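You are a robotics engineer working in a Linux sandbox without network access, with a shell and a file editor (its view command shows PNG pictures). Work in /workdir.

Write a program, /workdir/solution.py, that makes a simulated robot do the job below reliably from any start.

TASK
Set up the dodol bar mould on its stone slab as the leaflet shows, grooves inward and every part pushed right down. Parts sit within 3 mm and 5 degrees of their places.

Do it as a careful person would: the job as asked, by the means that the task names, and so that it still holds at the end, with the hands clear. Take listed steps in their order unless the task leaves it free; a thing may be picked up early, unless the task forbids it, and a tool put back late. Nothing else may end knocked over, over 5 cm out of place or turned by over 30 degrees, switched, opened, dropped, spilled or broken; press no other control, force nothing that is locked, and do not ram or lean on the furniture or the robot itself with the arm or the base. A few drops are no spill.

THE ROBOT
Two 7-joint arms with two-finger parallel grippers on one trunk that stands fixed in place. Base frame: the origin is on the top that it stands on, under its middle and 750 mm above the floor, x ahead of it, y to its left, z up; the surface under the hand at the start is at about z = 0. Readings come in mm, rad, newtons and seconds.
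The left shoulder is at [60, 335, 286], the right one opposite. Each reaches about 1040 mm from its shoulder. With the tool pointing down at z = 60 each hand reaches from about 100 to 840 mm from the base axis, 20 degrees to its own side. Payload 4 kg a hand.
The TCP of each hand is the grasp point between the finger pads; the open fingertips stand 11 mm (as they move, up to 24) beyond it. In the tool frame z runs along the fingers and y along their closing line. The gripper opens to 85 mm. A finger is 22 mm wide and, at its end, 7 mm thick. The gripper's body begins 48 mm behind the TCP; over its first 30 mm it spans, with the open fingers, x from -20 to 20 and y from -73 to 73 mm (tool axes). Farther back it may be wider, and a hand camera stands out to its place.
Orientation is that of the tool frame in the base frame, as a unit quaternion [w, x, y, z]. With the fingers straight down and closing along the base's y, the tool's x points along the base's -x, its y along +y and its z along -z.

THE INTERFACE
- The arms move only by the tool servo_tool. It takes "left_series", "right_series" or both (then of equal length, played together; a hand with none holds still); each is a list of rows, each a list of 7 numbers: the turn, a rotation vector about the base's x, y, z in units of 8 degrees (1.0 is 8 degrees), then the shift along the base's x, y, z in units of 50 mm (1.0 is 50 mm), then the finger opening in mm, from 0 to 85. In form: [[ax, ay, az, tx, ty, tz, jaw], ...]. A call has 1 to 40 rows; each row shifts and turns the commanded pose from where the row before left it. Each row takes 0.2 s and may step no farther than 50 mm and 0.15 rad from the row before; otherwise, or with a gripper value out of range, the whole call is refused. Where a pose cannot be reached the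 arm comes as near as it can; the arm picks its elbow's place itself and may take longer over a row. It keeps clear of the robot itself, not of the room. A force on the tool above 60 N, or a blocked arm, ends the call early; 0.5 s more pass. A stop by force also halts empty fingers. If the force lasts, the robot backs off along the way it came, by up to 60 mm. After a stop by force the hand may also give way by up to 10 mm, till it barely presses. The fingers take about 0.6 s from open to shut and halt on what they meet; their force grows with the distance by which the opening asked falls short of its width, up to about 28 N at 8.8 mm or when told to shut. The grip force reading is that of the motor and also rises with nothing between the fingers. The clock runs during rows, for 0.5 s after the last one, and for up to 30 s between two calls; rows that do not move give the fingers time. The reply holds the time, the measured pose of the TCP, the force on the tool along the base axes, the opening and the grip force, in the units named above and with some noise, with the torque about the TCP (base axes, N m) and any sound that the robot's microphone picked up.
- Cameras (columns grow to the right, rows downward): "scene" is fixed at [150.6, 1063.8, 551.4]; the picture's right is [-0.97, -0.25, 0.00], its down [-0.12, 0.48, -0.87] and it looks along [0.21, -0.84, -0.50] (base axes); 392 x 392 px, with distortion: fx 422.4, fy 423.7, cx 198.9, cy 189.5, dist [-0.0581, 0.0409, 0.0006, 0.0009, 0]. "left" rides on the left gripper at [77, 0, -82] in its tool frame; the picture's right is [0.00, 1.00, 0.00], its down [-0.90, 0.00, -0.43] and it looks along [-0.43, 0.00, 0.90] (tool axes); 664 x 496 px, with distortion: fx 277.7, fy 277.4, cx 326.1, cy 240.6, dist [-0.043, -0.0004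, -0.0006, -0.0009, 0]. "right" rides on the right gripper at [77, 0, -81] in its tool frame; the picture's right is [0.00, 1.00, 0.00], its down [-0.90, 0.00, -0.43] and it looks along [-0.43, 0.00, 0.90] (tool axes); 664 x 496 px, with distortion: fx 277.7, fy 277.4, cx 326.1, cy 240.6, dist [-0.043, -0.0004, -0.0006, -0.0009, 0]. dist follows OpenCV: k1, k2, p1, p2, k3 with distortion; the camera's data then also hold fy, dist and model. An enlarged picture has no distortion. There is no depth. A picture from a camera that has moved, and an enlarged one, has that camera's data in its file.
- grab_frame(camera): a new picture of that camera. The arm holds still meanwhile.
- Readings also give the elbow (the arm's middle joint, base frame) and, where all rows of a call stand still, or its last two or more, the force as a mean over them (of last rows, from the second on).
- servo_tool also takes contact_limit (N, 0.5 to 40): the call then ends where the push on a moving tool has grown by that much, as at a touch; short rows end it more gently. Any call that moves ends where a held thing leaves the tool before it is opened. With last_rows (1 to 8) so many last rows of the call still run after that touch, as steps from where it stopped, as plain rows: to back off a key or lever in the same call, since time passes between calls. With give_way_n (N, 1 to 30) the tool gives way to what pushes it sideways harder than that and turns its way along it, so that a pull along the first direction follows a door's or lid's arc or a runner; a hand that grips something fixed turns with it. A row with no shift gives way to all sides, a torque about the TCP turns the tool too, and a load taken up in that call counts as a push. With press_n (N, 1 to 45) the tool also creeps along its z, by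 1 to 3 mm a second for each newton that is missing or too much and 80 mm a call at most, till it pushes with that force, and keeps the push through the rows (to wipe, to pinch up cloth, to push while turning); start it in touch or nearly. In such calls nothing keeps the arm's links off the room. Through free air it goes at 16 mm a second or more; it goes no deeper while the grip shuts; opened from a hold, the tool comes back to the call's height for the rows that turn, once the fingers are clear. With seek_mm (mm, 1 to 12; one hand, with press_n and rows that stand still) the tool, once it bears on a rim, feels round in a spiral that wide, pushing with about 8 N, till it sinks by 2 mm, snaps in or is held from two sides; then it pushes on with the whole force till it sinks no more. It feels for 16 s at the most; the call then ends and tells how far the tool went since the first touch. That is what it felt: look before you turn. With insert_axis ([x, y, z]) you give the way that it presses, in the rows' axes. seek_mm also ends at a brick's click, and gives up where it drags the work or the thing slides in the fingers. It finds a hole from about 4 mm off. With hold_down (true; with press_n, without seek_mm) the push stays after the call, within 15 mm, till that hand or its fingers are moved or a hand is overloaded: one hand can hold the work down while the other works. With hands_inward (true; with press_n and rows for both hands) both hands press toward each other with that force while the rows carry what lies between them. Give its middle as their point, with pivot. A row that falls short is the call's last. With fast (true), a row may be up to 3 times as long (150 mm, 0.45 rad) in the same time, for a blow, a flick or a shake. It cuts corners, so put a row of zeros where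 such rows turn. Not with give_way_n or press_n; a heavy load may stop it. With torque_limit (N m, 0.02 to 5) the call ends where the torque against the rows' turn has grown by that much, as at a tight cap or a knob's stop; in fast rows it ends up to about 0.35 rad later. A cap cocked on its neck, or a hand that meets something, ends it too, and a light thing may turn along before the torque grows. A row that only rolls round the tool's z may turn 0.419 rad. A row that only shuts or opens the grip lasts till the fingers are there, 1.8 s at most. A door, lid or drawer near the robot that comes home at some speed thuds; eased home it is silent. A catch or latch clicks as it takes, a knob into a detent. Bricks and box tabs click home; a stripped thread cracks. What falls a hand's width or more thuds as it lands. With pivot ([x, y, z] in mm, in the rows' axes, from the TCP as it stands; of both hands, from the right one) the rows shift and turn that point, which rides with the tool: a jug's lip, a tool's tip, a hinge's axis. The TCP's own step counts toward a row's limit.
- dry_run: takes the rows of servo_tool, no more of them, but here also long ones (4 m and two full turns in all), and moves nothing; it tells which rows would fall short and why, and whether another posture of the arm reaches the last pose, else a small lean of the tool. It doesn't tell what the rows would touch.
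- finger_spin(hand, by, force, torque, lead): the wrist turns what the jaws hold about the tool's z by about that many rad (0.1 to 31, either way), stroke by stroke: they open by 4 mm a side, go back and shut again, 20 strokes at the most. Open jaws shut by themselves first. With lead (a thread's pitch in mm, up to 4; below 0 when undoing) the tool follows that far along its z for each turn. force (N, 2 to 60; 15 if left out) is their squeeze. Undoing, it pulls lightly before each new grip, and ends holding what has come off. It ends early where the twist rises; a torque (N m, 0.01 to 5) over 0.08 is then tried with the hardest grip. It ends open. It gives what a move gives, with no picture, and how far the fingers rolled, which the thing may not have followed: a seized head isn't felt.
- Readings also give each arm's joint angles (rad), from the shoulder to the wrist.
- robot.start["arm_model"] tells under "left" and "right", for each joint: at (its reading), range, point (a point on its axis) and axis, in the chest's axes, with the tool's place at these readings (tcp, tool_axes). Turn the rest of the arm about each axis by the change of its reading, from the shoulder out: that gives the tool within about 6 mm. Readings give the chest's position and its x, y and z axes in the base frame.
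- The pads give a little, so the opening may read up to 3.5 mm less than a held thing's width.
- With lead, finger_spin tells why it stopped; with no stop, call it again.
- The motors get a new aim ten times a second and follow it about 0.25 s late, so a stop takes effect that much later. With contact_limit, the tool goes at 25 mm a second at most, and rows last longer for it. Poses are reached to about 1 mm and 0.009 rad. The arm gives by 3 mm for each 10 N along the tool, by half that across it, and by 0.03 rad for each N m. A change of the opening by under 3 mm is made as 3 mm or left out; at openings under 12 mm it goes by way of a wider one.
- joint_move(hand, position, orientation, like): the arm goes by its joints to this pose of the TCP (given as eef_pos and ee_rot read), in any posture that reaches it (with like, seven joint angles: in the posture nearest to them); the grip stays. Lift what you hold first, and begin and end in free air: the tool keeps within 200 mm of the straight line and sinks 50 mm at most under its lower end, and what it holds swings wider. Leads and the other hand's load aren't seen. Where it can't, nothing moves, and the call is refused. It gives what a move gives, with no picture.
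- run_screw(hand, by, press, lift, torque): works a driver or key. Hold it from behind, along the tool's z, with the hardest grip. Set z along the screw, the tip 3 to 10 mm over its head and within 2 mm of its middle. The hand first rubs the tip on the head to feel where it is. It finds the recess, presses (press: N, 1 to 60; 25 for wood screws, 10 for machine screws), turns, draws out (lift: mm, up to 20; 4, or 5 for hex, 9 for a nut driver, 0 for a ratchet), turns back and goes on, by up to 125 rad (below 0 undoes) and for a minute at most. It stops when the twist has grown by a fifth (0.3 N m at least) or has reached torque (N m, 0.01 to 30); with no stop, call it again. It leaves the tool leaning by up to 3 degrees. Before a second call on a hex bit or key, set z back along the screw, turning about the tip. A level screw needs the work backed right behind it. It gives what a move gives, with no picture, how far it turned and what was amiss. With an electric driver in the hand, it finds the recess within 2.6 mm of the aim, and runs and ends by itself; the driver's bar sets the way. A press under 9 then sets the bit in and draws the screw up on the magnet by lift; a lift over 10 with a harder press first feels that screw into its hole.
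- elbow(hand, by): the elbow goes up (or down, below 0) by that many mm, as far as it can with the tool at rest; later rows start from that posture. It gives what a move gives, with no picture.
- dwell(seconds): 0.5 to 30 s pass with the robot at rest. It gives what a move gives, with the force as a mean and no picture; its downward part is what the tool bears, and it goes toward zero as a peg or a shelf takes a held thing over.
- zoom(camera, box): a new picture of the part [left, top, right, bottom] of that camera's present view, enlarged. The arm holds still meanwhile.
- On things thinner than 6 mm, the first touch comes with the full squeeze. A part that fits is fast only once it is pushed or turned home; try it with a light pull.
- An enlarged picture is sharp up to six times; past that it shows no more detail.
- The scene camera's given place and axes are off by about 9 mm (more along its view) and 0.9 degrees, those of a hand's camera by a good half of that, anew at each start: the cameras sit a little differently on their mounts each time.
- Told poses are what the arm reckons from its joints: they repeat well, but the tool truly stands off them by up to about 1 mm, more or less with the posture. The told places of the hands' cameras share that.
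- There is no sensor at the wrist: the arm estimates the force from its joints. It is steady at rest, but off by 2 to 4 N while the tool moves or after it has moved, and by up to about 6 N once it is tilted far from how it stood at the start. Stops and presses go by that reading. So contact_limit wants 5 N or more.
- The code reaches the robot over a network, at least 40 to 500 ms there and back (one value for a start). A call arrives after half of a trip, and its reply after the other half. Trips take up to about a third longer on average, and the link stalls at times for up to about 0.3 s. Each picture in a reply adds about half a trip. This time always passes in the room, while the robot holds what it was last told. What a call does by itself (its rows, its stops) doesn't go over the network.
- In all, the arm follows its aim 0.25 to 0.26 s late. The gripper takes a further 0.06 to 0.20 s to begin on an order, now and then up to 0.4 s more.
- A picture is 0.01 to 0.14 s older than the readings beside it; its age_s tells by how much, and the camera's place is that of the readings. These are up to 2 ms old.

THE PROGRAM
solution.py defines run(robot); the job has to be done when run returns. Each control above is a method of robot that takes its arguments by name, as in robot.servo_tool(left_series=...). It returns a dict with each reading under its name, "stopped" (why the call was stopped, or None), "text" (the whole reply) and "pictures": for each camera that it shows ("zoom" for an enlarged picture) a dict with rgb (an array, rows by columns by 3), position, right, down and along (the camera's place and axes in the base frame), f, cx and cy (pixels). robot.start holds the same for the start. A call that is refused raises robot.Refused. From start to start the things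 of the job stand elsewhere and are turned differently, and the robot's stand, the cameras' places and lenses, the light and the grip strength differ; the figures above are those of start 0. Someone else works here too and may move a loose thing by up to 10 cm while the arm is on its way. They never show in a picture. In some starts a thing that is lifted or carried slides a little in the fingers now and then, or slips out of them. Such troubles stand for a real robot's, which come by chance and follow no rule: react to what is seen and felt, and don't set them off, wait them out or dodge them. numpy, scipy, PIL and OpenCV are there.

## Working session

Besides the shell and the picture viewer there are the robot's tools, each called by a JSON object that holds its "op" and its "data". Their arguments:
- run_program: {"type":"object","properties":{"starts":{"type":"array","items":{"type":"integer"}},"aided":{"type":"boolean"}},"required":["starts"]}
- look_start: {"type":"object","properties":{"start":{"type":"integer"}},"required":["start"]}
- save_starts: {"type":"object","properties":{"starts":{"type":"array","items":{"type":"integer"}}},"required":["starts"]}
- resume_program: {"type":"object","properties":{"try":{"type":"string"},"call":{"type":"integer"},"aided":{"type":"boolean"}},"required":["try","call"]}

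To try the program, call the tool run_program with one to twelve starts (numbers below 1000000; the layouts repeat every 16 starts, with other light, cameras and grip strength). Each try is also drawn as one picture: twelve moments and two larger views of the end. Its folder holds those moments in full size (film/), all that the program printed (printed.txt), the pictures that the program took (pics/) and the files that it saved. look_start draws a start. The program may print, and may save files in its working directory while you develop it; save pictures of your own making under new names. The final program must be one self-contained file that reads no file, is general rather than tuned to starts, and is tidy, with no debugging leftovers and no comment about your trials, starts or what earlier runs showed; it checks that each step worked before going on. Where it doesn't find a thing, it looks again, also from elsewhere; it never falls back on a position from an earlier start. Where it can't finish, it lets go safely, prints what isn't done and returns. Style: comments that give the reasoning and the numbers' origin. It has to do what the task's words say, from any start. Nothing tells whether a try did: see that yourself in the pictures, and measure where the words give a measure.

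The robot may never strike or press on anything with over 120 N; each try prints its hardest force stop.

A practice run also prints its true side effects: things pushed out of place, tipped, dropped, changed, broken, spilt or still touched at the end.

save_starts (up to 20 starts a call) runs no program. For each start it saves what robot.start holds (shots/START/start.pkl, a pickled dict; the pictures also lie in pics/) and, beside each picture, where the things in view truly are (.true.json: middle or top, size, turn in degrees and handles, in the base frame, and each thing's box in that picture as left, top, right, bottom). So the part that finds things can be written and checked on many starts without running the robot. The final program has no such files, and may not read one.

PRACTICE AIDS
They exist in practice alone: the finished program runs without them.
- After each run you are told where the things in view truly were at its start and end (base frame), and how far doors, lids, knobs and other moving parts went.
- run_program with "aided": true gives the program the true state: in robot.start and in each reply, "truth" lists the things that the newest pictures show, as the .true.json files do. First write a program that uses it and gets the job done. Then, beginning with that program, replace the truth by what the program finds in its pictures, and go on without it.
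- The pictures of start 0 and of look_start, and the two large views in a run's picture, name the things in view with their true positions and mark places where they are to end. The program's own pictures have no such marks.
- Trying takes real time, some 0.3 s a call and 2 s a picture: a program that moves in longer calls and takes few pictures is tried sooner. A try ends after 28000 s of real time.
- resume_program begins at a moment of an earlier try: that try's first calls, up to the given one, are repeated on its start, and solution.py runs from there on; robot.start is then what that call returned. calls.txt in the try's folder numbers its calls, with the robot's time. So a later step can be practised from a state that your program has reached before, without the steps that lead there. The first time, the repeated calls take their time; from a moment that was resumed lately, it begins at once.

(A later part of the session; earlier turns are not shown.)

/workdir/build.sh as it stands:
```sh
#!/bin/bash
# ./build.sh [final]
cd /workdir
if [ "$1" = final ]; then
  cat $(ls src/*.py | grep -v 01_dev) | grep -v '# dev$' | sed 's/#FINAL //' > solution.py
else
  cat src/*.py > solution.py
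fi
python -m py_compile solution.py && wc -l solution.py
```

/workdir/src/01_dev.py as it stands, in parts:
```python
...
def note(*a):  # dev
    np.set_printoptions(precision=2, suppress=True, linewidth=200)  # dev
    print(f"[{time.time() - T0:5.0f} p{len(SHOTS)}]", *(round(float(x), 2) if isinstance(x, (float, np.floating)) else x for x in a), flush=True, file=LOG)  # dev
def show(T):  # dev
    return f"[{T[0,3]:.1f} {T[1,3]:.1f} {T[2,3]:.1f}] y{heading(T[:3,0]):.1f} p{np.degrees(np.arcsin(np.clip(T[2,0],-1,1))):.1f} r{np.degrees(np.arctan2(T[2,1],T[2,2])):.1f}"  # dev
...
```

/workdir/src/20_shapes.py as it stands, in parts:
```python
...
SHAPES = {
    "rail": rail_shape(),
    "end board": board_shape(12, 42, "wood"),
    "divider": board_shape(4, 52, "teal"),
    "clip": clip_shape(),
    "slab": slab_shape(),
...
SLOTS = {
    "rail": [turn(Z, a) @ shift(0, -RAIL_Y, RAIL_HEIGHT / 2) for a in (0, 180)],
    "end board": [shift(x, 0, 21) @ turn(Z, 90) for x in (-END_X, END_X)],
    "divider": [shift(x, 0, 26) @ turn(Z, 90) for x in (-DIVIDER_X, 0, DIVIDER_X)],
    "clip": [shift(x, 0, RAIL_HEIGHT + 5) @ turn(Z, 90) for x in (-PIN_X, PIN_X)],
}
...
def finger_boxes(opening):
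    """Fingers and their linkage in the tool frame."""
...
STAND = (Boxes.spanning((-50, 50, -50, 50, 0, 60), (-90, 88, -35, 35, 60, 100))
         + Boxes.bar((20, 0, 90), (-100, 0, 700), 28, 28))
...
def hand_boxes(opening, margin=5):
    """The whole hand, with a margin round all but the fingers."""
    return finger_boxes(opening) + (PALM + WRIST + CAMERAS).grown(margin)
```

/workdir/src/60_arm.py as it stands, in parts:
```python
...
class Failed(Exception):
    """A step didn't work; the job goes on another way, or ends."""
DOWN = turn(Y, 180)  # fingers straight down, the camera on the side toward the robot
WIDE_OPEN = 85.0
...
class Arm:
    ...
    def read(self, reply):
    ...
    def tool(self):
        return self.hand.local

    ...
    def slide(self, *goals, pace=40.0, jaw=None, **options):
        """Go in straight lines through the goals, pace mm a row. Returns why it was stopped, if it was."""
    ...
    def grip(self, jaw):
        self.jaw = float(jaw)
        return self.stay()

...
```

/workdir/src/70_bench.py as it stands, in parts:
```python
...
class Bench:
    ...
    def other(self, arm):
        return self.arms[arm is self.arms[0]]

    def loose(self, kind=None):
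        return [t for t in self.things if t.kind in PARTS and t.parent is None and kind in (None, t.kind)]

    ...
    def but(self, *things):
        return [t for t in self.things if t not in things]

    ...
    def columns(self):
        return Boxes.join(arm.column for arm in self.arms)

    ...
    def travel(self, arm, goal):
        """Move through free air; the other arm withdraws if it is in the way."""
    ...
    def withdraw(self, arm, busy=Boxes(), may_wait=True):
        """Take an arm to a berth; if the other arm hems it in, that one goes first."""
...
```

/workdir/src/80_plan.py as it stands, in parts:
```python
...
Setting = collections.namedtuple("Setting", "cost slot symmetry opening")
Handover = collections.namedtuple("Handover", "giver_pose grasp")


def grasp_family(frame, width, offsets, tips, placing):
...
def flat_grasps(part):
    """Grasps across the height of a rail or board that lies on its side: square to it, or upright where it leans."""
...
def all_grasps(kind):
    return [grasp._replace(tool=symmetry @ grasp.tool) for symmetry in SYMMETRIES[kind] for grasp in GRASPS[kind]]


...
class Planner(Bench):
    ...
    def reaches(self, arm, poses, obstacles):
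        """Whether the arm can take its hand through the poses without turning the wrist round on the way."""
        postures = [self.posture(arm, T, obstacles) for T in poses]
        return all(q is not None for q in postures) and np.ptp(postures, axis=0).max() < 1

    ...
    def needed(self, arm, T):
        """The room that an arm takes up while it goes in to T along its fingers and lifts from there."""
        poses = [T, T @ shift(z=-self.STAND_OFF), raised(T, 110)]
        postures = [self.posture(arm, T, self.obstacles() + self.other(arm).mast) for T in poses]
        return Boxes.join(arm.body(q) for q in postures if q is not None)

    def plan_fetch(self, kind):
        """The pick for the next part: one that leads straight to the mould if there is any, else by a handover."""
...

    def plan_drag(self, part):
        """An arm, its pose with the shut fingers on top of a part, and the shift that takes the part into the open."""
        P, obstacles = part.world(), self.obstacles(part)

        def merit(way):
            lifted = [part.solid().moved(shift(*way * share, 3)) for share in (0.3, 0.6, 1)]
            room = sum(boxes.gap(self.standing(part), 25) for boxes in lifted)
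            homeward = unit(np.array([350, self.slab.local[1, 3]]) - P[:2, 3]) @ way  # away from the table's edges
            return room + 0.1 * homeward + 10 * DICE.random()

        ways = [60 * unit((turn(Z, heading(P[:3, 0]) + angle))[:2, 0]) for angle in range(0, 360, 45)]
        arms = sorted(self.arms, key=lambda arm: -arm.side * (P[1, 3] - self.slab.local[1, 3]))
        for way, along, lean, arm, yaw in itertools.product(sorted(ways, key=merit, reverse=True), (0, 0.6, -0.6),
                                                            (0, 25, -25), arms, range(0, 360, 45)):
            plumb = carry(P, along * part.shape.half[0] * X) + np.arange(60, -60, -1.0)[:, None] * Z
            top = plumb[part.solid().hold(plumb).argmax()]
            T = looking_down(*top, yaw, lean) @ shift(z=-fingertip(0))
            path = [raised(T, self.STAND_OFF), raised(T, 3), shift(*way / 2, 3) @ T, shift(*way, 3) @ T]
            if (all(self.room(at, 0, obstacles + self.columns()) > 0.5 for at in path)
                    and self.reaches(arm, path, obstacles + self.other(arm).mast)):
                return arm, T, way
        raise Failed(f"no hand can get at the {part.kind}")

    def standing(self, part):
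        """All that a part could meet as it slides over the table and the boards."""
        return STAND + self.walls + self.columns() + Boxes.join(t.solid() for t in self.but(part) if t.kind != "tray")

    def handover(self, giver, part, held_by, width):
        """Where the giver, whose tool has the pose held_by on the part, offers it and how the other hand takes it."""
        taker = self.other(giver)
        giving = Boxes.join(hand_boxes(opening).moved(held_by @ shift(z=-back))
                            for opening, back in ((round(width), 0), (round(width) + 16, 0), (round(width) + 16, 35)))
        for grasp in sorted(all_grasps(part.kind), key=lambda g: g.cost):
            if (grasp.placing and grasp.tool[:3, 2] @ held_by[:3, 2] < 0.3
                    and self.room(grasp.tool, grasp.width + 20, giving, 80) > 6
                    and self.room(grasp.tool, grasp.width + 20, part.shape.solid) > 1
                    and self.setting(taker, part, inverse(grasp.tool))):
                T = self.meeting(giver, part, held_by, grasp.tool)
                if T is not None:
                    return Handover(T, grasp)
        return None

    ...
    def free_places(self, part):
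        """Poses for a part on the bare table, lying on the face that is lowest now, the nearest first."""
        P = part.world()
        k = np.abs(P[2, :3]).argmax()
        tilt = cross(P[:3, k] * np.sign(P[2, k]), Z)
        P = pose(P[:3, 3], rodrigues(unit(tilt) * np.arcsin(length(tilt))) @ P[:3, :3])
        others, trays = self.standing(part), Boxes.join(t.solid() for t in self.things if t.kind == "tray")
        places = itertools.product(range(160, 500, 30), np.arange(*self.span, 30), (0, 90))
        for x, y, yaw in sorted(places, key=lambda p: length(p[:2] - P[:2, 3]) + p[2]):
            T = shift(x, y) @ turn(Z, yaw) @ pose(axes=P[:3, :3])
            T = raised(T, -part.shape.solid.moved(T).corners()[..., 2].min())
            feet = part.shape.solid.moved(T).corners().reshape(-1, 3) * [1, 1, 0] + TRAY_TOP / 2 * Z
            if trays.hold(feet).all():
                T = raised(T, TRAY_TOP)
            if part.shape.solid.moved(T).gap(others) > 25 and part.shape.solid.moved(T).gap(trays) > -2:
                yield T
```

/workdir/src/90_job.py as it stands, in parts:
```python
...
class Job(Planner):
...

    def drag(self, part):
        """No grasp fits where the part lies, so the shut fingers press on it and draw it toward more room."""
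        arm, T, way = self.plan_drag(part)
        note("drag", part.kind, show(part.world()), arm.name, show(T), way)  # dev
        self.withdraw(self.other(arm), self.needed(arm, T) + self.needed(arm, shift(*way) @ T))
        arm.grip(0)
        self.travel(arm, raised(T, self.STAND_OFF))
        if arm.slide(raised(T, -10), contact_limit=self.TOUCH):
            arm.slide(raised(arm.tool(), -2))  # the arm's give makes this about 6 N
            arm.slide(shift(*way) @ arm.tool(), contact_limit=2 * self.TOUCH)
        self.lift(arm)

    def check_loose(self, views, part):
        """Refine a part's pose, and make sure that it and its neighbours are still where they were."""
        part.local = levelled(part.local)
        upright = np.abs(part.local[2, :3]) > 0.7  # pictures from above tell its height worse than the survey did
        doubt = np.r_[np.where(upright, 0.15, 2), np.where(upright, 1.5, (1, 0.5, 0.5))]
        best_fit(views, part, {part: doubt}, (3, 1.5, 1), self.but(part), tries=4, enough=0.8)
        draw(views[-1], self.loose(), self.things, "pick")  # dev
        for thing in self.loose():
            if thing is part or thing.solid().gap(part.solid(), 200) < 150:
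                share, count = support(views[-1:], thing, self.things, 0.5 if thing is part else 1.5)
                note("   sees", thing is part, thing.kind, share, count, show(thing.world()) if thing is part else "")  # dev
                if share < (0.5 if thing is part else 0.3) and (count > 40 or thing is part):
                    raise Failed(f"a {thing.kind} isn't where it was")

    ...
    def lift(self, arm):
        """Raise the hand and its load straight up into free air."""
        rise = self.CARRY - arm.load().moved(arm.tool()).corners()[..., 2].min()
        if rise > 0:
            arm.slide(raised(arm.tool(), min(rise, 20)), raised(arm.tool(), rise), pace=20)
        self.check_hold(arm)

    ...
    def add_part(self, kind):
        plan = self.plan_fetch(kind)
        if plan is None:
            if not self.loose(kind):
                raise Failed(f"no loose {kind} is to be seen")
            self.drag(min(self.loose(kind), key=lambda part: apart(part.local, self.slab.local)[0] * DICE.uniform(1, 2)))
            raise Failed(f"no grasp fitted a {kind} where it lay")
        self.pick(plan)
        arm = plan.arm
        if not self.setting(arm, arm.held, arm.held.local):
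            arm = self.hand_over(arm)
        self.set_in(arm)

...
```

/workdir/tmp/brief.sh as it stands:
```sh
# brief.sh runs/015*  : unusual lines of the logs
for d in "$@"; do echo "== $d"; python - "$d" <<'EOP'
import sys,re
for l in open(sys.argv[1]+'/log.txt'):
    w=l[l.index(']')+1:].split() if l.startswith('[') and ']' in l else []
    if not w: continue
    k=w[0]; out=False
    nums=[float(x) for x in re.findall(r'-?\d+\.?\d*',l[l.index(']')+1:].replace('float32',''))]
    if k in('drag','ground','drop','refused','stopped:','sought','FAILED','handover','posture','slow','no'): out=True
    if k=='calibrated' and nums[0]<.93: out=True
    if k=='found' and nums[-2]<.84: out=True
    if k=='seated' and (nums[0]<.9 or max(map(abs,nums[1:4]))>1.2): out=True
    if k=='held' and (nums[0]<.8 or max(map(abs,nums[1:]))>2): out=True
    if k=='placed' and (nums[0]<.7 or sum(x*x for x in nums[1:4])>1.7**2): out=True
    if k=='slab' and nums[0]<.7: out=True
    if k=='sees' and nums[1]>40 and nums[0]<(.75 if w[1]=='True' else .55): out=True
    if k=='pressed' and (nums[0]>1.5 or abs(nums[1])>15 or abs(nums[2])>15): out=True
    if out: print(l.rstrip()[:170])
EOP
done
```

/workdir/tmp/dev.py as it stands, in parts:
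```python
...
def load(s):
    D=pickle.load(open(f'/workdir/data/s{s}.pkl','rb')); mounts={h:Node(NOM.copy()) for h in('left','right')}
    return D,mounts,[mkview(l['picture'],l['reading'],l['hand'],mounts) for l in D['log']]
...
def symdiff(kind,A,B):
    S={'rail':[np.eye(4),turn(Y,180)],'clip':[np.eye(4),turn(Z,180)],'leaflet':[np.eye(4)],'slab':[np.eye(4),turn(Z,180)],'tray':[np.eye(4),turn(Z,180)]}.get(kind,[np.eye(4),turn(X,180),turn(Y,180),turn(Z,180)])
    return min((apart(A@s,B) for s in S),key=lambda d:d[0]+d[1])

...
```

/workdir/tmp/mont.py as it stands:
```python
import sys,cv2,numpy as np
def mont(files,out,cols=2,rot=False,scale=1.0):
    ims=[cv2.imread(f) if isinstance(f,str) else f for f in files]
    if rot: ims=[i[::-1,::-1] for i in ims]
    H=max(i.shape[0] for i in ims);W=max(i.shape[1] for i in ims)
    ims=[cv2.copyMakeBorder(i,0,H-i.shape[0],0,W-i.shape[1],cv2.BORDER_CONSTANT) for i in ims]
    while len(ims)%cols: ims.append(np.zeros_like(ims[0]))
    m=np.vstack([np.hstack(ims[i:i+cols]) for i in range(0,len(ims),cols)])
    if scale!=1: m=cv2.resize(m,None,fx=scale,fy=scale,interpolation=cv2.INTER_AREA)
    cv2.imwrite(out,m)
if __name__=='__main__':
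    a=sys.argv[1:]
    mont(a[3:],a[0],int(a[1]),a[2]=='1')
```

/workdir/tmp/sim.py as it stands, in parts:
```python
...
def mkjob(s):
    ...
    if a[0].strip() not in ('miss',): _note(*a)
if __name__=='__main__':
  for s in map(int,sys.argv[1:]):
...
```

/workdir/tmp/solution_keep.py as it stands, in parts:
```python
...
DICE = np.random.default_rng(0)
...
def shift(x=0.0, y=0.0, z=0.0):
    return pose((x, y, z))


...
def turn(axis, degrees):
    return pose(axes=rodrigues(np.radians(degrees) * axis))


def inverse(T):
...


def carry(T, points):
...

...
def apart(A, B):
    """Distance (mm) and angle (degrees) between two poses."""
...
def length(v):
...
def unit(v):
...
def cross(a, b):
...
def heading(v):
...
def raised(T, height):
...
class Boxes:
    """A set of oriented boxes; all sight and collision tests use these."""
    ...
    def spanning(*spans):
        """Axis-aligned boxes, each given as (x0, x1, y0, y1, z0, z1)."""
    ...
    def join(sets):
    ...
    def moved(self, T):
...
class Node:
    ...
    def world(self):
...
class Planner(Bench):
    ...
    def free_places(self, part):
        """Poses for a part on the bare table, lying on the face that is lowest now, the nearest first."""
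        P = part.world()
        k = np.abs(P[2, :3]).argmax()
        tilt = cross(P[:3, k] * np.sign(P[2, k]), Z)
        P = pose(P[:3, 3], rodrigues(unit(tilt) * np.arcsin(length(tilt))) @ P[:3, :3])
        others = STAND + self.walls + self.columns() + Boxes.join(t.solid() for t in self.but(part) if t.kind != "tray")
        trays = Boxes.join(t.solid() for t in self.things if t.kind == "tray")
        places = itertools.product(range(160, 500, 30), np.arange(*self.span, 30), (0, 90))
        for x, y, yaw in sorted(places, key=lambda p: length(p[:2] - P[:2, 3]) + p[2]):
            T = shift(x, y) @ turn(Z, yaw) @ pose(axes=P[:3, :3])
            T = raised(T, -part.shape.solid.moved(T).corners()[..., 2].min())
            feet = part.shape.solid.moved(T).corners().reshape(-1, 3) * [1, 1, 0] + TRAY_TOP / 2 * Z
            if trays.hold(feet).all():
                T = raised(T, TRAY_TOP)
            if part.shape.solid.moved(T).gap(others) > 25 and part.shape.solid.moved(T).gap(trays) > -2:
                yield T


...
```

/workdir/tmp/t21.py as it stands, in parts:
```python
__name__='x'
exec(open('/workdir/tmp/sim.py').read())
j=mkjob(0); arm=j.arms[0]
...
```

```bash
cd /workdir; bash tmp/brief.sh runs/018_start42 | head -100; ls runs/018_start42/*.pkl
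```

```text
== runs/018_start42
[  157 p18] found clip [458.7 282.2 22.5] y-85.1 p4.6 r-2.2 (np.float32(0.83113647), 321)
[  172 p20]    sees False clip 0.54 95
[  175 p20]    stopped: left servo_tool stopped in row 7 (left hand): the held thing left the tool; the commanded pose is now the measured one
[  175 p20] FAILED the rail slipped out of the fingers
[  297 p52]    slow right False 1.75 [ 0.38  0.76 -0.01  1.19 -0.13  1.55 -0.36] [-0.33  0.07 -0.    1.68 -0.    1.39  0.33]
[  318 p56]    held 0.83 [ 0.43 -0.45 -3.88  0.14  0.09 -0.17]
[  330 p60]    slow left False 1.67 [ 0.13  0.26  0.    2.06 -0.86  0.93 -1.12] [ 0.24  0.05  0.    1.7   0.    1.39 -0.24]
[  364 p68]    slow left False 1.6 [ 0.49  0.41 -0.03  1.82 -0.88  0.75 -1.47] [ 0.24  0.05  0.    1.7   0.    1.39 -0.24]
[  392 p76]    slow left False 1.63 [ 0.27  0.28  0.03  2.   -0.89  0.9  -1.22] [ 0.24  0.05  0.    1.7   0.    1.39 -0.24]
[  404 p78]    stopped: right joint_move stopped (right hand): the held thing left the tool; the commanded pose is now the measured one
[  404 p78]    posture differs right [ 0.28  0.09 -0.02 -0.11  0.    0.03  1.4 ]
[  404 p78] FAILED the right arm was stopped on its way: stopped (right hand): the held thing left the tool; the commanded pose is now the measured one
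[  466 p96]    stopped: right joint_move stopped (right hand): the held thing left the tool; the commanded pose is now the measured one
[  466 p96] FAILED the right arm was stopped on its way: stopped (right hand): the held thing left the tool; the commanded pose is now the measured one
[  526 p114]    stopped: right servo_tool stopped in row 6 (right hand): the force on the tool changed by as much as was asked; the commanded pose now lies on the row's l
[  526 p114]    ground 3.83 [ 1.6 -1.1  3. ] [ 363.92 -421.02   35.86]
[  529 p114] handover [338.7 -18.3 185.2] y10.7 p10.2 r-135.9 [-30.2 0.0 25.9] y180.0 p-15.0 r180.0
[  534 p114]    stopped: right joint_move stopped (right hand): the held thing left the tool; the commanded pose is now the measured one
[  534 p114]    posture differs right [ 0.1   0.01 -0.01  0.11 -0.54 -0.02 -0.14]
[  534 p114] FAILED the right arm was stopped on its way: stopped (right hand): the held thing left the tool; the commanded pose is now the measured one
[  591 p132]    ground 3.83 [-2.6  1.3  3.1] [278.24 -79.38  29.11]
[  594 p132] handover [361.2 18.3 185.0] y10.7 p-10.9 r136.1 [-30.2 0.0 25.9] y180.0 p-15.0 r180.0
[  607 p134]    held 0.74 [ 0.89  4.33  0.39 -2.37 -0.06  1.48]
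[  607 p134]    held 0.97 [ 0.83  5.44  0.78  0.16  0.19 -0.05]
[  649 p142]    slow left False 1.75 [ 0.34  0.32 -0.01  1.96 -0.89  0.84 -1.31] [ 0.24  0.05  0.    1.7   0.    1.39 -0.24]
[  652 p142] drag divider [399.8 -275.1 9.9] y8.6 p-2.1 r76.7 right [399.8 -275.1 35.6] y180.0 p-0.0 r180.0 [ 48.31 -35.58]
[  657 p142]    stopped: right servo_tool stopped in row 3 (right hand): the force on the tool changed by as much as was asked; the commanded pose now lies on the row's l
[  660 p142] FAILED no grasp fitted a divider where it lay
[  702 p156]    slow right False 1.56 [ 0.45  0.28 -0.02  1.76  0.    1.1   1.28] [ 0.47  0.49 -0.    1.46 -0.12  1.43 -0.44]
[  714 p158] drag divider [400.0 -275.4 10.0] y9.0 p0.3 r90.8 right [400.0 -275.4 35.7] y180.0 p-0.0 r180.0 [ 48.52 -35.29]
[  720 p158]    stopped: right servo_tool stopped in row 3 (right hand): the force on the tool changed by as much as was asked; the commanded pose now lies on the row's l
[  724 p158] FAILED no grasp fitted a divider where it lay
[  773 p174] drag divider [400.1 -275.6 10.0] y9.0 p0.2 r91.0 right [400.1 -275.6 35.7] y180.0 p-0.0 r180.0 [ 48.54 -35.26]
[  780 p174]    stopped: right servo_tool stopped in row 3 (right hand): the force on the tool changed by as much as was asked; the commanded pose now lies on the row's l
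[  783 p174] FAILED no grasp fitted a divider where it lay
[  834 p190] drag divider [400.0 -275.5 10.0] y9.0 p0.3 r90.9 right [400.0 -275.5 35.8] y180.0 p-0.0 r180.0 [ 48.52 -35.29]
[  842 p190]    stopped: right servo_tool stopped in row 3 (right hand): the force on the tool changed by as much as was asked; the commanded pose now lies on the row's l
[  845 p190] FAILED no grasp fitted a divider where it lay
[  899 p206] drag divider [400.0 -275.6 10.0] y9.0 p0.2 r91.0 right [400.0 -275.6 35.8] y180.0 p-0.0 r180.0 [ 48.54 -35.27]
[  907 p206]    stopped: right servo_tool stopped in row 3 (right hand): the force on the tool changed by as much as was asked; the commanded pose now lies on the row's l
[  910 p206] FAILED no grasp fitted a divider where it lay
[  962 p222] drag divider [400.2 -275.6 10.1] y9.0 p0.2 r90.7 right [400.2 -275.6 35.9] y180.0 p-0.0 r180.0 [ 48.55 -35.25]
[  969 p222]    stopped: right servo_tool stopped in row 3 (right hand): the force on the tool changed by as much as was asked; the commanded pose now lies on the row's l
[  972 p222] FAILED no grasp fitted a divider where it lay
[ 1023 p238] drag divider [400.2 -275.7 10.2] y8.9 p0.3 r90.9 right [400.2 -275.7 35.9] y180.0 p-0.0 r180.0 [-35.39 -48.45]
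[ 1031 p238]    stopped: right servo_tool stopped in row 3 (right hand): the force on the tool changed by as much as was asked; the commanded pose now lies on the row's l
[ 1034 p238] FAILED no grasp fitted a divider where it lay
[ 1083 p254] drag divider [400.1 -274.4 9.7] y6.2 p-1.5 r76.3 right [400.1 -274.4 35.4] y180.0 p-0.0 r180.0 [ 46.75 -37.61]
[ 1090 p254]    stopped: right servo_tool stopped in row 3 (right hand): the force on the tool changed by as much as was asked; the commanded pose now lies on the row's l
[ 1092 p254]    stopped: right servo_tool stopped in row 1 (right hand): the force on the tool changed by as much as was asked; the commanded pose now lies on the row's l
[ 1093 p254] FAILED no grasp fitted a divider where it lay
[ 1144 p270] drag divider [400.3 -274.3 9.7] y6.2 p-1.6 r76.0 right [400.3 -274.3 35.5] y180.0 p-0.0 r180.0 [ 46.78 -37.58]
[ 1151 p270]    stopped: right servo_tool stopped in row 3 (right hand): the force on the tool changed by as much as was asked; the commanded pose now lies on the row's l
[ 1152 p270]    stopped: right servo_tool stopped in row 1 (right hand): the force on the tool changed by as much as was asked; the commanded pose now lies on the row's l
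[ 1153 p270] FAILED no grasp fitted a divider where it lay
[ 1208 p286] drag divider [400.3 -274.4 9.8] y6.2 p-1.6 r75.9 right [400.3 -274.4 35.6] y180.0 p-0.0 r180.0 [ 46.79 -37.56]
[ 1217 p286]    stopped: right servo_tool stopped in row 3 (right hand): the force on the tool changed by as much as was asked; the commanded pose now lies on the row's l
[ 1219 p286] FAILED no grasp fitted a divider where it lay
runs/018_start42/d018_stock.pkl
runs/018_start42/d036_stock.pkl
runs/018_start42/d094_stock.pkl
runs/018_start42/d112_stock.pkl
runs/018_start42/d130_stock.pkl
runs/018_start42/d158_stock.pkl
runs/018_start42/d174_stock.pkl
runs/018_start42/d190_stock.pkl
runs/018_start42/d206_stock.pkl
runs/018_start42/d222_stock.pkl
runs/018_start42/d238_stock.pkl
runs/018_start42/d254_stock.pkl
runs/018_start42/d270_stock.pkl
runs/018_start42/d286_stock.pkl
```

View /workdir/runs/018_start42/film.png

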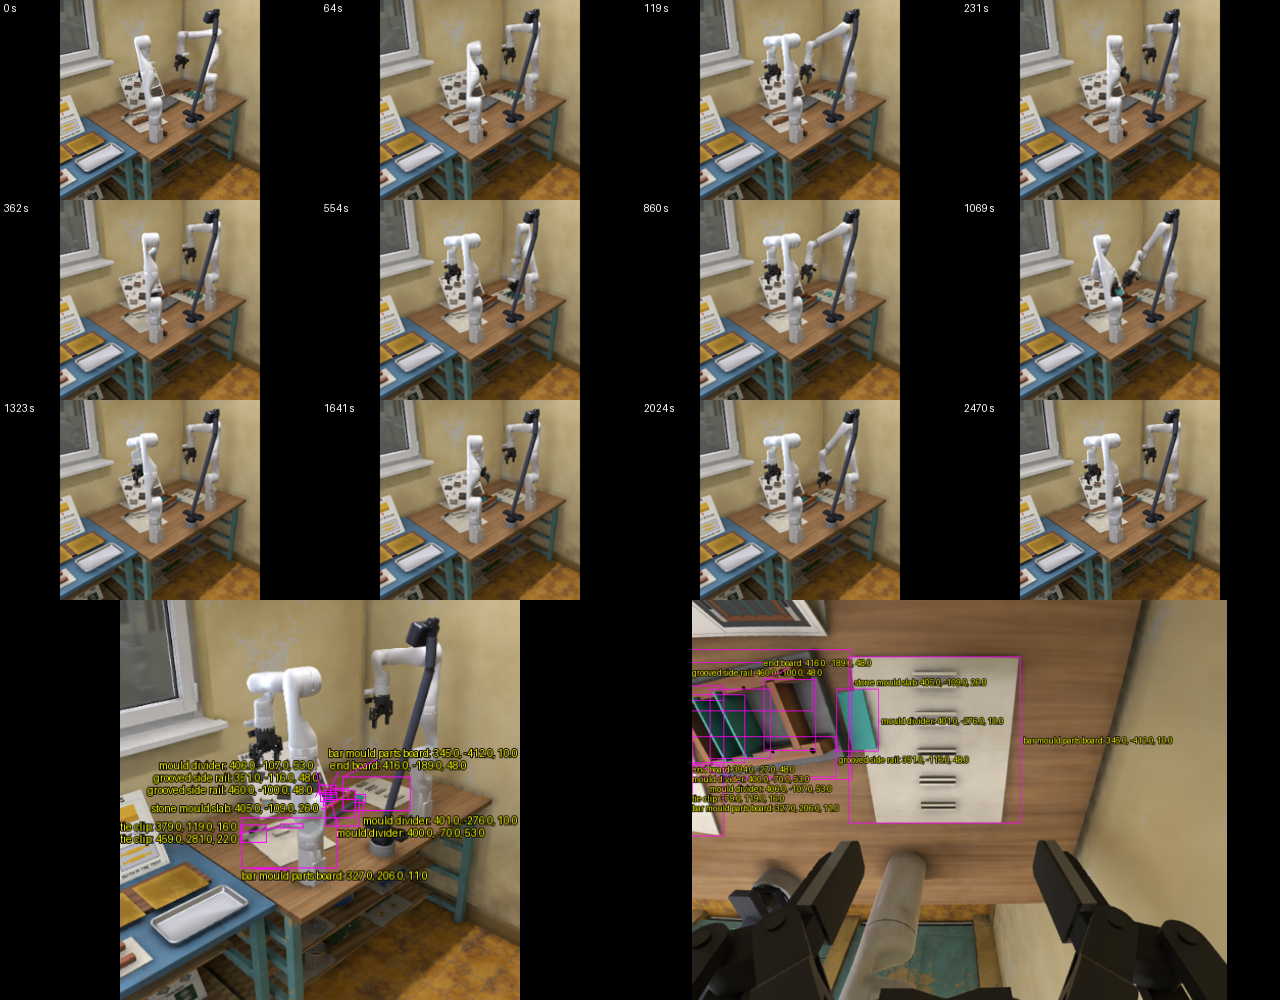

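```bash
cd /workdir && python - <<'EOF'
import re
p='src/80_plan.py'; s=open(p).read()
a=s.index('    def plan_drag(self, part):'); b=s.index('    def handover(self, giver')
new='''    def push_ways(self, part, obstacles):
        """The shifts that a part is free to make, those first that leave a hand the most room to grasp it."""
        P = part.world()
        grasps = [g for g in all_grasps(part.kind) + flat_grasps(part) if (P @ g.tool)[2, 2] < -0.95]
        home = unit(np.array([350, self.slab.local[1, 3], P[2, 3]]) - P[:3, 3])  # away from the table's edges
        merits = []
        # Within 20 degrees of square to a face, a finger doesn't slip along it.
        for face, slant, distance in itertools.product(range(0, 360, 90), (0, 20, -20), (12, 30, 60, 100)):
            way = distance * turn(Z, heading(P[:3, 0]) + face + slant)[:3, 0]
            path = [shift(*way * share + 2.5 * Z) for share in (0.25, 0.5, 0.75, 1)]
            jam = min(0, *(part.solid().moved(M).gap(obstacles, 1) for M in path))
            room = max((self.room(path[-1] @ P @ g.tool, g.width + 16, obstacles) for g in grasps), default=0)
            merits.append((min(room, 2.5) + 3 * jam + (home @ way - distance) / 100 + self.mishaps * DICE.random(), way))
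        return [way for _, way in sorted(merits, key=lambda m: -m[0])]

    @staticmethod
    def beside(part, way, aside):
        """A random opening and pose of a hand with a fingertip 1 mm short of the part, to push it that way; or None."""
        # The shut fingers push steadily. One finger of the open, tilted hand gets into a narrower gap.
        opening, roll = [(0, 0), (0, 20), (0, -20), (WIDE_OPEN, 15), (WIDE_OPEN, -15)][DICE.integers(5)]
        P, solid, way = part.world(), part.solid(), unit(way)
        T = turn(Z, heading(P[:3, 0]) + 90 * DICE.integers(4)) @ turn(Y, DICE.choice([0, 0, 25, -25])) @ turn(X, roll) @ DOWN
        corners = finger_boxes(opening).moved(T).corners().reshape(-1, 3)
        tip = corners[corners[:, 2] < corners[:, 2].min() + 12]
        heights = solid.corners()[..., 2]
        low = max(heights.min(), 0) + 0.8
        height = low + DICE.random() ** 2 * max(heights.max() - 3 - low, 0)
        T[:2, 3] = (P[:3, 3] + aside * cross(Z, way) - (length(part.shape.half) + 100) * way - tip.mean(0))[:2]
        T[2, 3] = height - tip[:, 2].min()
        for _ in range(12):
            gap = hand_boxes(opening).moved(T).gap(solid)
            if gap < 1.3:
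                bites = finger_boxes(opening).moved(shift(*5 * way + 2 * Z) @ T).gap(solid) < 0
                return (opening, T) if bites else None
            T = shift(*(gap - 1) * way) @ T
        return None

    def plan_push(self, part):
        """How to push a part that no grasp fits into the open."""
        obstacles = self.obstacles(part) + self.columns()
        arms = sorted(self.arms, key=lambda arm: -arm.side * (part.local[1, 3] - self.slab.local[1, 3]))
        for way, spread in itertools.product(self.push_ways(part, obstacles), np.linspace(0, part.shape.half[0], 200)):
            opening, T = self.beside(part, way, spread * DICE.uniform(-1, 1)) or (0, None)
            if T is None or any(self.room(shift(*way * share) @ T, opening, obstacles) < 0.4 for share in np.linspace(0, 1, 8)):
                continue
            ends = [T, shift(*way) @ T]
            ups = [raised(at, height) for at in ends for height in (15, 40, self.STAND_OFF)]
            if (all(self.room(at, opening, obstacles) > 0.4 for at in ups)
                    and all(self.room(at, opening, part.solid()) > 0.4 for at in ups[:3])):
                for arm in arms:
                    if self.reaches(arm, ends + ups, self.obstacles(part) + self.other(arm).mast):
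                        return Push(arm, opening, T, way)
        raise Failed(f"no hand can get at the {part.kind}")

'''
s=s[:a]+new+s[b:]
s=s.replace('''        others, trays = self.standing(part), Boxes.join(t.solid() for t in self.things if t.kind == "tray")
''','''        others = STAND + self.walls + self.columns() + Boxes.join(t.solid() for t in self.but(part) if t.kind != "tray")
        trays = Boxes.join(t.solid() for t in self.things if t.kind == "tray")
''')
s=s.replace('''Handover = collections.namedtuple("Handover", "giver_pose grasp")
''','''Handover = collections.namedtuple("Handover", "giver_pose grasp")
Push = collections.namedtuple("Push", "arm opening tool way")
''')
open(p,'w').write(s)
p='src/90_job.py'; s=open(p).read()
a=s.index('    def drag(self, part):'); b=s.index('    def check_loose(')
s=s[:a]+'''    def push(self, part):
        """No grasp fits where the part lies, so a fingertip pushes it toward more room."""
        arm, opening, T, way = self.plan_push(part)
        note("push", part.kind, show(part.world()), arm.name, opening, show(T), way)  # dev
        self.withdraw(self.other(arm), self.needed(arm, T) + self.needed(arm, shift(*way) @ T))
        arm.grip(opening)
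        self.travel(arm, raised(T, self.STAND_OFF))
        if not arm.slide(T, contact_limit=self.TOUCH) or apart(arm.tool(), T)[0] < 2:
            arm.slide(shift(*way) @ arm.tool(), contact_limit=self.TOUCH)
            note("   pushed", arm.tool()[:3, 3] - T[:3, 3], arm.force)  # dev
            arm.slide(shift(*-unit(way)) @ arm.tool())
        self.lift(arm)

'''+s[b:]
s=s.replace("self.drag(min(","self.push(min(")
open(p,'w').write(s)
EOF
./build.sh; cat tmp/dev.py; sed -i "s/'drag',/'drag','push','pushed',/" tmp/brief.sh
```

```text
2059 solution.py
import sys,pickle,time,glob,os
DEBUG=os.environ.get("DEBUG")
sys.path.insert(0,'/workdir/tmp')
from mont import mont
for f in sorted(glob.glob('/workdir/src/*.py')): exec(compile(open(f).read(),f,'exec'))
np.set_printoptions(precision=2,suppress=True,linewidth=170)
def qpose(r,h):
    q=r[h+'_ee_rot']; return pose(r[h+'_eef_pos'],Rotation.from_quat([*q[1:],q[0]]).as_matrix())
def cpose(p): return pose(p['position'],Rotation.from_matrix(np.c_[p['right'],p['down'],p['along']]).as_matrix())
NOM=pose((76.85,0,-81.4),np.c_[[0,1,0],[-np.cos(np.radians(25.5)),0,-np.sin(np.radians(25.5))],[-np.sin(np.radians(25.5)),0,np.cos(np.radians(25.5))]])
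def mkview(pic,r,h,mounts,station=None):
    st=station or Node(cpose(pic)@inverse(NOM)); o='left' if h=='right' else 'right'
    bl=(finger_boxes(r[h+'_gripper_width'])+PALM).grown(3).moved(st.local)+(finger_boxes(r[o+'_gripper_width'])+PALM+WRIST+CAMERAS).grown(3).moved(qpose(r,o))
    bl+=Boxes.spanning((12,108,282,378,0,330),(12,108,-378,-282,0,330),(-30,85,-55,55,0,600))
    v=View(pic,st,mounts[h],bl); v.hand=h; v.rgb=np.clip(v.smooth,0,255).astype(np.uint8); v.reading=r; return v
def load(s):
    D=pickle.load(open(f'/workdir/data/s{s}.pkl','rb')); mounts={h:Node(NOM.copy()) for h in('left','right')}
    return D,mounts,[mkview(l['picture'],l['reading'],l['hand'],mounts) for l in D['log']]
def overlay(v,things,around=(),k=1,boxes=None,reach=1):
    im=cv2.resize(v.rgb[:,:,::-1],None,fx=k,fy=k,interpolation=cv2.INTER_CUBIC)
    P=lambda p:tuple(np.round(((p+.5)*k-.5)*8).astype(int).tolist())
    for m in match_all([v],things,around,reach):
        for p,o,t,d,sc in zip(m.pixels,m.offset,m.trust,m.doubt,m.scale):
            cv2.circle(im,P(p),8,(0,255,0) if t>.3 and abs(o)<.6+.2*sc else (0,0,255),-1,cv2.LINE_AA,3)
    if boxes is not None:
        for c in boxes.corners():
            for i in range(8):
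                for b in (1,2,4):
                    if not i&b:
                        p,_=v.project(np.linspace(c[i],c[i|b],8))
                        for a,bb in zip(p,p[1:]):
                            if v.inside(a,-50) and v.inside(bb,-50): cv2.line(im,P(a),P(bb),(255,255,0),1,cv2.LINE_AA,3)
    return im
def desc(T):
    return f"[{T[0,3]:.1f} {T[1,3]:.1f} {T[2,3]:.1f}] yaw {heading(T[:3,0]):.1f} pitch {np.degrees(np.arcsin(T[2,0])):.1f} roll {np.degrees(np.arctan2(T[2,1],T[2,2])):.1f}"
KIND={'grooved side rail':'rail','end board':'end board','mould divider':'divider','tie clip':'clip','stone mould slab':'slab','bar mould parts board':'tray','bar mould leaflet':'leaflet'}
def edge_offsets(V,thing,around=(),reach=2,minn=8):
    sh=thing.shape; T=thing.world(); from scipy.spatial import cKDTree
    key=np.round(np.c_[sh.tangents,sh.normals.reshape(-1,6),sh.points-(sh.points*sh.tangents).sum(1)[:,None]*sh.tangents],1)
    gid=np.r_[0,np.cumsum(np.abs(np.diff(key,axis=0)).max(1)>.05)]
    tree=cKDTree(sh.points); rows={}
    for m in match_all(V,[thing],around,reach):
        P=carry(T,m.points); g=np.stack([((m.view.project(P+.01*T[:3,k])[0]-m.pixels)*m.normal).sum(1)/.01 for k in range(3)],1)
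        for j,gg,o,t,d,c in zip(gid[tree.query(m.points)[1]],g,m.offset,m.trust,m.doubt,m.crease):
            if t>.5: rows.setdefault(j,[]).append([*gg/d,o/d,c])
    for j,r in sorted(rows.items()):
        r=np.array(r)
        if len(r)<minn: continue
        w=np.ones(len(r))
        for _ in range(6):
            A=r[:,:3]; H=A.T@(w[:,None]*A)+np.eye(3)*2; x=np.linalg.solve(H,A.T@(w*r[:,3])); w=1/(1+(r[:,3]-A@x)**2)
        p=sh.points[gid==j]
        print('  ',p[0],p[-1],len(r),'off',x,'sd',np.sqrt(np.diag(np.linalg.inv(H))*4).round(1),'crease %.1f'%r[:,4].mean())
def loadgt(s):
    D,M,V=load(s); G=pickle.load(open(f'/workdir/data/gt{s}.pkl','rb'))
    for h in M: M[h].local=G['M'][h]
    for v,st in zip(V,G['st']): v.station.local=st
    return D,M,V,[Thing(k,l) for k,l in G['T']],G['leaf']
def ortho(V,T,hx,hy,k=2,grid=20):
    xs=np.arange(-hx,hx,1/k); ys=np.arange(hy,-hy,-1/k); gx,gy=np.meshgrid(xs,ys); P=carry(T,np.stack([gx,gy,0*gx],-1)); out=[]
    for v in V:
        px,_=v.project(P); im=v.sample(v.rgb.astype(np.float32),px); im[~v.inside(px)|(px[...,1]>290)&(np.abs(px[...,0]-326)>70)|(px[...,1]>420)]=np.nan; out.append(im)
    import warnings
    with warnings.catch_warnings():
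        warnings.simplefilter('ignore'); im=np.nan_to_num(np.nanmedian(out,0)).astype(np.uint8)[:,:,::-1].copy()
    if grid:
        for x in range(-int(hx//grid)*grid,int(hx),grid): cv2.line(im,(int((x+hx)*k),0),(int((x+hx)*k),8 if x%100 else 25),(0,0,255),1)
        for y in range(-int(hy//grid)*grid,int(hy),grid): cv2.line(im,(0,int((hy-y)*k)),(8 if y%100 else 25,int((hy-y)*k)),(0,0,255),1)
    return im
def colourise(V,sy=0):
    last={}
    for v in V:
        t=table_tints(v,(sy-500,sy+500)); last[v.hand]=t if t is not None else last[v.hand]; v.table=last[v.hand]; v.colours=colour_maps(v)
def symdiff(kind,A,B):
    S={'rail':[np.eye(4),turn(Y,180)],'clip':[np.eye(4),turn(Z,180)],'leaflet':[np.eye(4)],'slab':[np.eye(4),turn(Z,180)],'tray':[np.eye(4),turn(Z,180)]}.get(kind,[np.eye(4),turn(X,180),turn(Y,180),turn(Z,180)])
    return min((apart(A@s,B) for s in S),key=lambda d:d[0]+d[1])

def undump(f):
    D=pickle.load(open(f,'rb')); V=[]; mounts={}
    for d in D['views']:
        v=View.__new__(View); v.rgb=cv2.imdecode(d['jpg'],1); v.smooth=v.rgb.astype(np.float32); v.lens=d['lens']; v.focal=v.lens[0,0]; v.size=np.array(v.rgb.shape[1::-1])
        v.station=Node(d['station']); v.mount=mounts.setdefault(d['arm'],Node(d['mount'])); v.blockers=Boxes(*d['blockers']); v.table=d['table']; v.colours=None; v.hand=v.arm=d['arm']; v.number=d['number']; V.append(v)
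    return V,[Thing(k,T) for k,T in D['things']]
```

```bash
cd /workdir && cat > tmp/t23.py <<'EOF'
# offline: awkward places -> pushes until a pick exists
src=open('/workdir/tmp/sim.py').read().split("if __name__")[0]; exec(src)
def note(*a): pass
def build(j,upto):
    for kind in SLOTS:
        if kind==upto: break
        for part,slot in zip(j.loose(kind),SLOTS[kind]):
            part.parent,part.local,part.slot=j.slab,slot,slot
def lean(kind,deg,wall_y,wall_h,floor):   # leaning on a wall at +y
    h=SHAPES[kind].half; T=turn(X,deg-90); c=Boxes(np.zeros(3),h).corners()[0]; T=raised(T,floor-carry(T,c)[:,2].min())
    W=Boxes.spanning((-300,300,wall_y,wall_y+100,-100,wall_h)); T=shift(0,wall_y-80)@T
    while SHAPES[kind].solid.moved(T).gap(W)>.2: T=shift(0,.2)@T
    return T
def cases(kind):
    h=SHAPES[kind].half
    for gap in (0,6): 
        yield f'flat by side gap {gap}', shift(20,-85-gap-h[2],-27+h[1])@turn(X,90)
        yield f'flat by end gap {gap}', turn(Z,90)@shift(0,130+gap+h[2],-27+h[1])@turn(X,90)
    for deg in (35,55,75): yield f'lean on slab {deg}', lean(kind,deg,-85,0,-27)
    if kind!='rail':
        for y in (0,8,45-h[2]): yield f'inside flat y {y}', shift(0,y,h[1])@turn(X,90)
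        yield 'inside flat askew', shift(0,0,h[1])@turn(Z,20)@turn(X,90)
        for deg in (55,75): yield f'inside lean {deg}', lean(kind,deg,45,42,0)
        yield 'on ledge', lean(kind,65,-65,42,0)
for s in map(int,sys.argv[2:]):
  kind=sys.argv[1]
  for name,L in cases(kind):
    j=mkjob(s); build(j,kind)
    for arm in j.arms: j.withdraw(arm)
    part=j.loose(kind)[0]; j.things=[t for t in j.things if t is part or t.kind!=kind]
    part.local=j.slab.local@L
    if part.solid().gap(j.obstacles(part))<-1: print(s,name,'skipped'); continue
    out=[]; t=time.time()
    for n in range(3):
        plan=j.plan_fetch(kind)
        if plan: out.append(f'PICK {plan.arm.name} cost {plan.cost:.1f}'); break
        try: p=j.plan_push(part)
        except Failed as f: out.append('STUCK'); break
        out.append(f'push {p.opening} {(inverse(j.slab.local)[:3,:3]@p.way)[:2].round()} z{p.tool[2,2]:.2f}'); part.local=shift(*p.way)@part.local; j.mishaps+=1
    print(s,name,out,f'{time.time()-t:.0f}s',flush=True)
EOF
(OMP_NUM_THREADS=1 timeout 570 python tmp/t23.py divider 10 > tmp/o1 2>&1 & OMP_NUM_THREADS=1 timeout 570 python tmp/t23.py "end board" 9 > tmp/o2 2>&1; wait); cat tmp/o1 tmp/o2; pip list 2>/dev/null | head -30
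```

```text
10 flat by side gap 0 ['push 0 [-94. -34.] z-0.94', 'PICK left cost 1.5'] 8s
10 flat by end gap 0 skipped
10 flat by side gap 6 ['push 0 [-56. -21.] z-0.94', 'PICK left cost 1.5'] 6s
10 flat by end gap 6 skipped
10 lean on slab 35 ['push 85.0 [ -0. -30.] z-0.97', 'PICK right cost 3.5'] 23s
10 lean on slab 55 ['push 85.0 [-12.   0.] z-0.88', 'push 0 [11. -4.] z-1.00', 'push 0 [-11.  -4.] z-0.85'] 14s
10 lean on slab 75 ['push 85.0 [-21. -56.] z-0.88', 'PICK right cost 0.1'] 9s
10 inside flat y 0 ['PICK left cost -13.3'] 2s
10 inside flat y 8 ['push 85.0 [ -4. -11.] z-0.88', 'push 85.0 [-11.   4.] z-0.88', 'push 85.0 [12. -0.] z-0.97'] 17s
10 inside flat y 19.0 ['push 85.0 [-12.   0.] z-0.97', 'push 85.0 [ 28. -10.] z-0.88', 'push 85.0 [-28. -10.] z-0.97'] 22s
10 inside flat askew ['push 0 [-12.   0.] z-0.85', 'push 85.0 [12. -0.] z-0.88', 'push 85.0 [12. -0.] z-0.88'] 16s
10 inside lean 55 ['push 85.0 [-11.  -4.] z-0.97', 'push 0 [ -0. -30.] z-0.85', 'PICK right cost -15.2'] 20s
10 inside lean 75 ['push 0 [ -0. -30.] z-0.91', 'PICK left cost -19.9'] 9s
10 on ledge ['push 0 [-12.   0.] z-0.94', 'push 85.0 [12. -0.] z-0.88', 'push 85.0 [12. -0.] z-0.97'] 23s
9 flat by side gap 0 skipped
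9 flat by end gap 0 skipped
9 flat by side gap 6 skipped
9 flat by end gap 6 skipped
9 lean on slab 35 skipped
9 lean on slab 55 skipped
9 lean on slab 75 skipped
9 inside flat y 0 ['PICK right cost -16.5'] 21s
9 inside flat y 8 ['push 0 [100.   0.] z-0.85', 'PICK right cost -18.0'] 6s
9 inside flat y 24.0 ['push 0 [ 94. -34.] z-0.91', 'PICK left cost -17.4'] 7s
9 inside flat askew ['PICK right cost -14.1'] 52s
9 inside lean 55 ['push 85.0 [ 10. -28.] z-0.97', 'push 85.0 [-56. -21.] z-0.88', 'push 0 [94. 34.] z-1.00'] 25s
9 inside lean 75 ['push 85.0 [ 21. -56.] z-0.97', 'PICK left cost -17.7'] 14s
9 on ledge ['push 0 [12.  0.] z-0.85', 'push 85.0 [-30.  -0.] z-0.97', 'push 0 [12.  0.] z-0.94'] 29s
```

```bash
cd /workdir && cat > tmp/t24.py <<'EOF'
exec(open('/workdir/tmp/dev.py').read())
import re
for d in sorted(glob.glob('/workdir/runs/*')):
    fs=sorted(glob.glob(d+'/d*_stock.pkl'))
    if not fs: continue
    s=int(d.split('start')[1]); D=pickle.load(open(fs[0],'rb')); G=pickle.load(open(f'/workdir/data/gt{s%16}.pkl','rb'))
    out=[]
    for k,T in G['T']:
        c=[symdiff(k,T,U) for kk,U in D['things'] if kk==k]
        b=min(c) if c else (999,0)
        if b[0]>4 or b[1]>8: out.append((k,np.round(b),T[:3,3].round()))
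    print(d[-12:],out)
EOF
python tmp/t24.py
```

```text
/011_start16 []
/011_start26 [('clip', array([ 4., 10.]), array([379., 119.,  16.]))]
/015_start17 []
/015_start18 []
/015_start19 []
/015_start20 []
/015_start21 []
/015_start30 []
/016_start22 [('divider', array([5., 3.]), array([ 238., -515.,   35.]))]
/016_start23 []
/016_start24 []
/017_start23 []
/017_start25 []
/018_start32 []
/018_start35 []
/018_start41 []
/018_start42 [('clip', array([ 1., 12.]), array([379., 119.,  16.]))]
/018_start43 []
/018_start44 []
/018_start45 []
/018_start46 []
```

```bash
cd /workdir && python - <<'EOF'
p='src/80_plan.py'; s=open(p).read()
old=s[s.index("        for face, slant, distance in itertools.product(range(0, 360, 90)"):s.index("        return [way for _, way in sorted(merits")]
new='''        for face, slant, distance in itertools.product(range(0, 360, 90), (0, 20, -20), (8, 16, 30, 60, 100)):
            way = distance * turn(Z, heading(P[:3, 0]) + face + slant)[:3, 0]
            path = [shift(*way * share + 2.5 * Z) for share in (0.25, 0.5, 0.75, 1)]
            jam = min(0, *(part.solid().moved(M).gap(obstacles, 1) for M in path))
            room = max((self.room(path[-1] @ P @ g.tool, g.width + 16, obstacles) for g in grasps), default=0)
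            aloof = part.solid().moved(shift(*way + 20 * Z)).gap(obstacles, 20)  # from what is taller than the stands
            merit = min(room, 2.5) + aloof / 5 + 3 * jam + (home @ way - distance) / 100
            merits.append((merit + 0.4 * self.mishaps * DICE.random(), way))
'''
s=s.replace(old,new)
open(p,'w').write(s)
EOF
./build.sh; (OMP_NUM_THREADS=1 timeout 570 python tmp/t23.py divider 10 > tmp/o1 2>&1 & OMP_NUM_THREADS=1 timeout 570 python tmp/t23.py "divider" 11 > tmp/o2 2>&1; wait); cat tmp/o1 tmp/o2
```

```text
2061 solution.py
10 flat by side gap 0 ['push 85.0 [-94. -34.] z-0.97', 'PICK left cost 1.5'] 6s
10 flat by end gap 0 skipped
10 flat by side gap 6 ['push 85.0 [-56. -21.] z-0.97', 'PICK left cost 1.5'] 6s
10 flat by end gap 6 skipped
10 lean on slab 35 ['push 85.0 [ -0. -30.] z-0.88', 'PICK right cost 3.5'] 23s
10 lean on slab 55 ['push 85.0 [ -0. -16.] z-0.88', 'push 85.0 [8. 3.] z-0.88', 'push 0 [-8. -3.] z-1.00'] 13s
10 lean on slab 75 ['push 85.0 [-21. -56.] z-0.88', 'PICK right cost 0.1'] 8s
10 inside flat y 0 ['PICK left cost -13.3'] 2s
10 inside flat y 8 ['push 85.0 [-0. -8.] z-0.97', 'PICK left cost -13.3'] 7s
10 inside flat y 19.0 ['push 85.0 [-15.  -5.] z-0.97', 'push 85.0 [ 28. -10.] z-0.97', 'push 85.0 [-8. -3.] z-0.97'] 22s
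10 inside flat askew ['push 85.0 [-8.  0.] z-0.88', 'push 85.0 [8. 3.] z-0.97', 'push 85.0 [-8. -3.] z-0.88'] 10s
10 inside lean 55 ['push 0 [-8. -3.] z-0.94', 'push 85.0 [ 8. -3.] z-0.88', 'push 85.0 [ -0. -16.] z-0.88'] 23s
10 inside lean 75 ['push 0 [ -0. -30.] z-0.91', 'PICK left cost -19.9'] 5s
10 on ledge ['push 85.0 [ -5. -15.] z-0.88', 'push 0 [8. 3.] z-0.94', 'push 85.0 [-8. -3.] z-0.88'] 22s
11 flat by side gap 0 ['push 85.0 [-94. -34.] z-0.97', 'PICK left cost 3.5'] 9s
11 flat by end gap 0 ['push 85.0 [-10. -28.] z-0.97', 'push 0 [ -5. -15.] z-1.00', 'push 0 [-8. -3.] z-1.00'] 42s
11 flat by side gap 6 ['push 85.0 [-56. -21.] z-0.88', 'PICK right cost 2.9'] 7s
11 flat by end gap 6 ['push 85.0 [-10. -28.] z-0.97', 'push 85.0 [ -5. -15.] z-0.97', 'PICK right cost 10.5'] 27s
11 lean on slab 35 ['push 85.0 [ 10. -28.] z-0.97', 'PICK right cost 4.0'] 18s
11 lean on slab 55 ['push 0 [ 28. -10.] z-0.85', 'push 0 [-8. -0.] z-0.91', 'push 85.0 [ 8. -3.] z-0.97'] 18s
11 lean on slab 75 ['push 85.0 [ 21. -56.] z-0.97', 'PICK right cost -0.1'] 12s
11 inside flat y 0 ['PICK left cost -13.5'] 2s
11 inside flat y 8 ['push 85.0 [-0. -8.] z-0.88', 'PICK left cost -13.4'] 6s
11 inside flat y 19.0 ['push 85.0 [15. -5.] z-0.97', 'push 85.0 [-28. -10.] z-0.97', 'push 85.0 [ 8. -3.] z-0.97'] 21s
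11 inside flat askew ['push 85.0 [8. 0.] z-0.97', 'push 0 [-8. -3.] z-0.94', 'push 0 [8. 3.] z-0.85'] 16s
11 inside lean 55 ['push 85.0 [ 8. -3.] z-0.88', 'push 85.0 [ 3. -8.] z-0.88', 'push 85.0 [-16.  -0.] z-0.97'] 29s
11 inside lean 75 ['push 85.0 [ -0. -30.] z-0.88', 'PICK right cost -19.9'] 9s
11 on ledge ['push 85.0 [  5. -15.] z-0.88', 'push 0 [8. 3.] z-0.85', 'push 85.0 [16.  0.] z-0.97'] 27s
```

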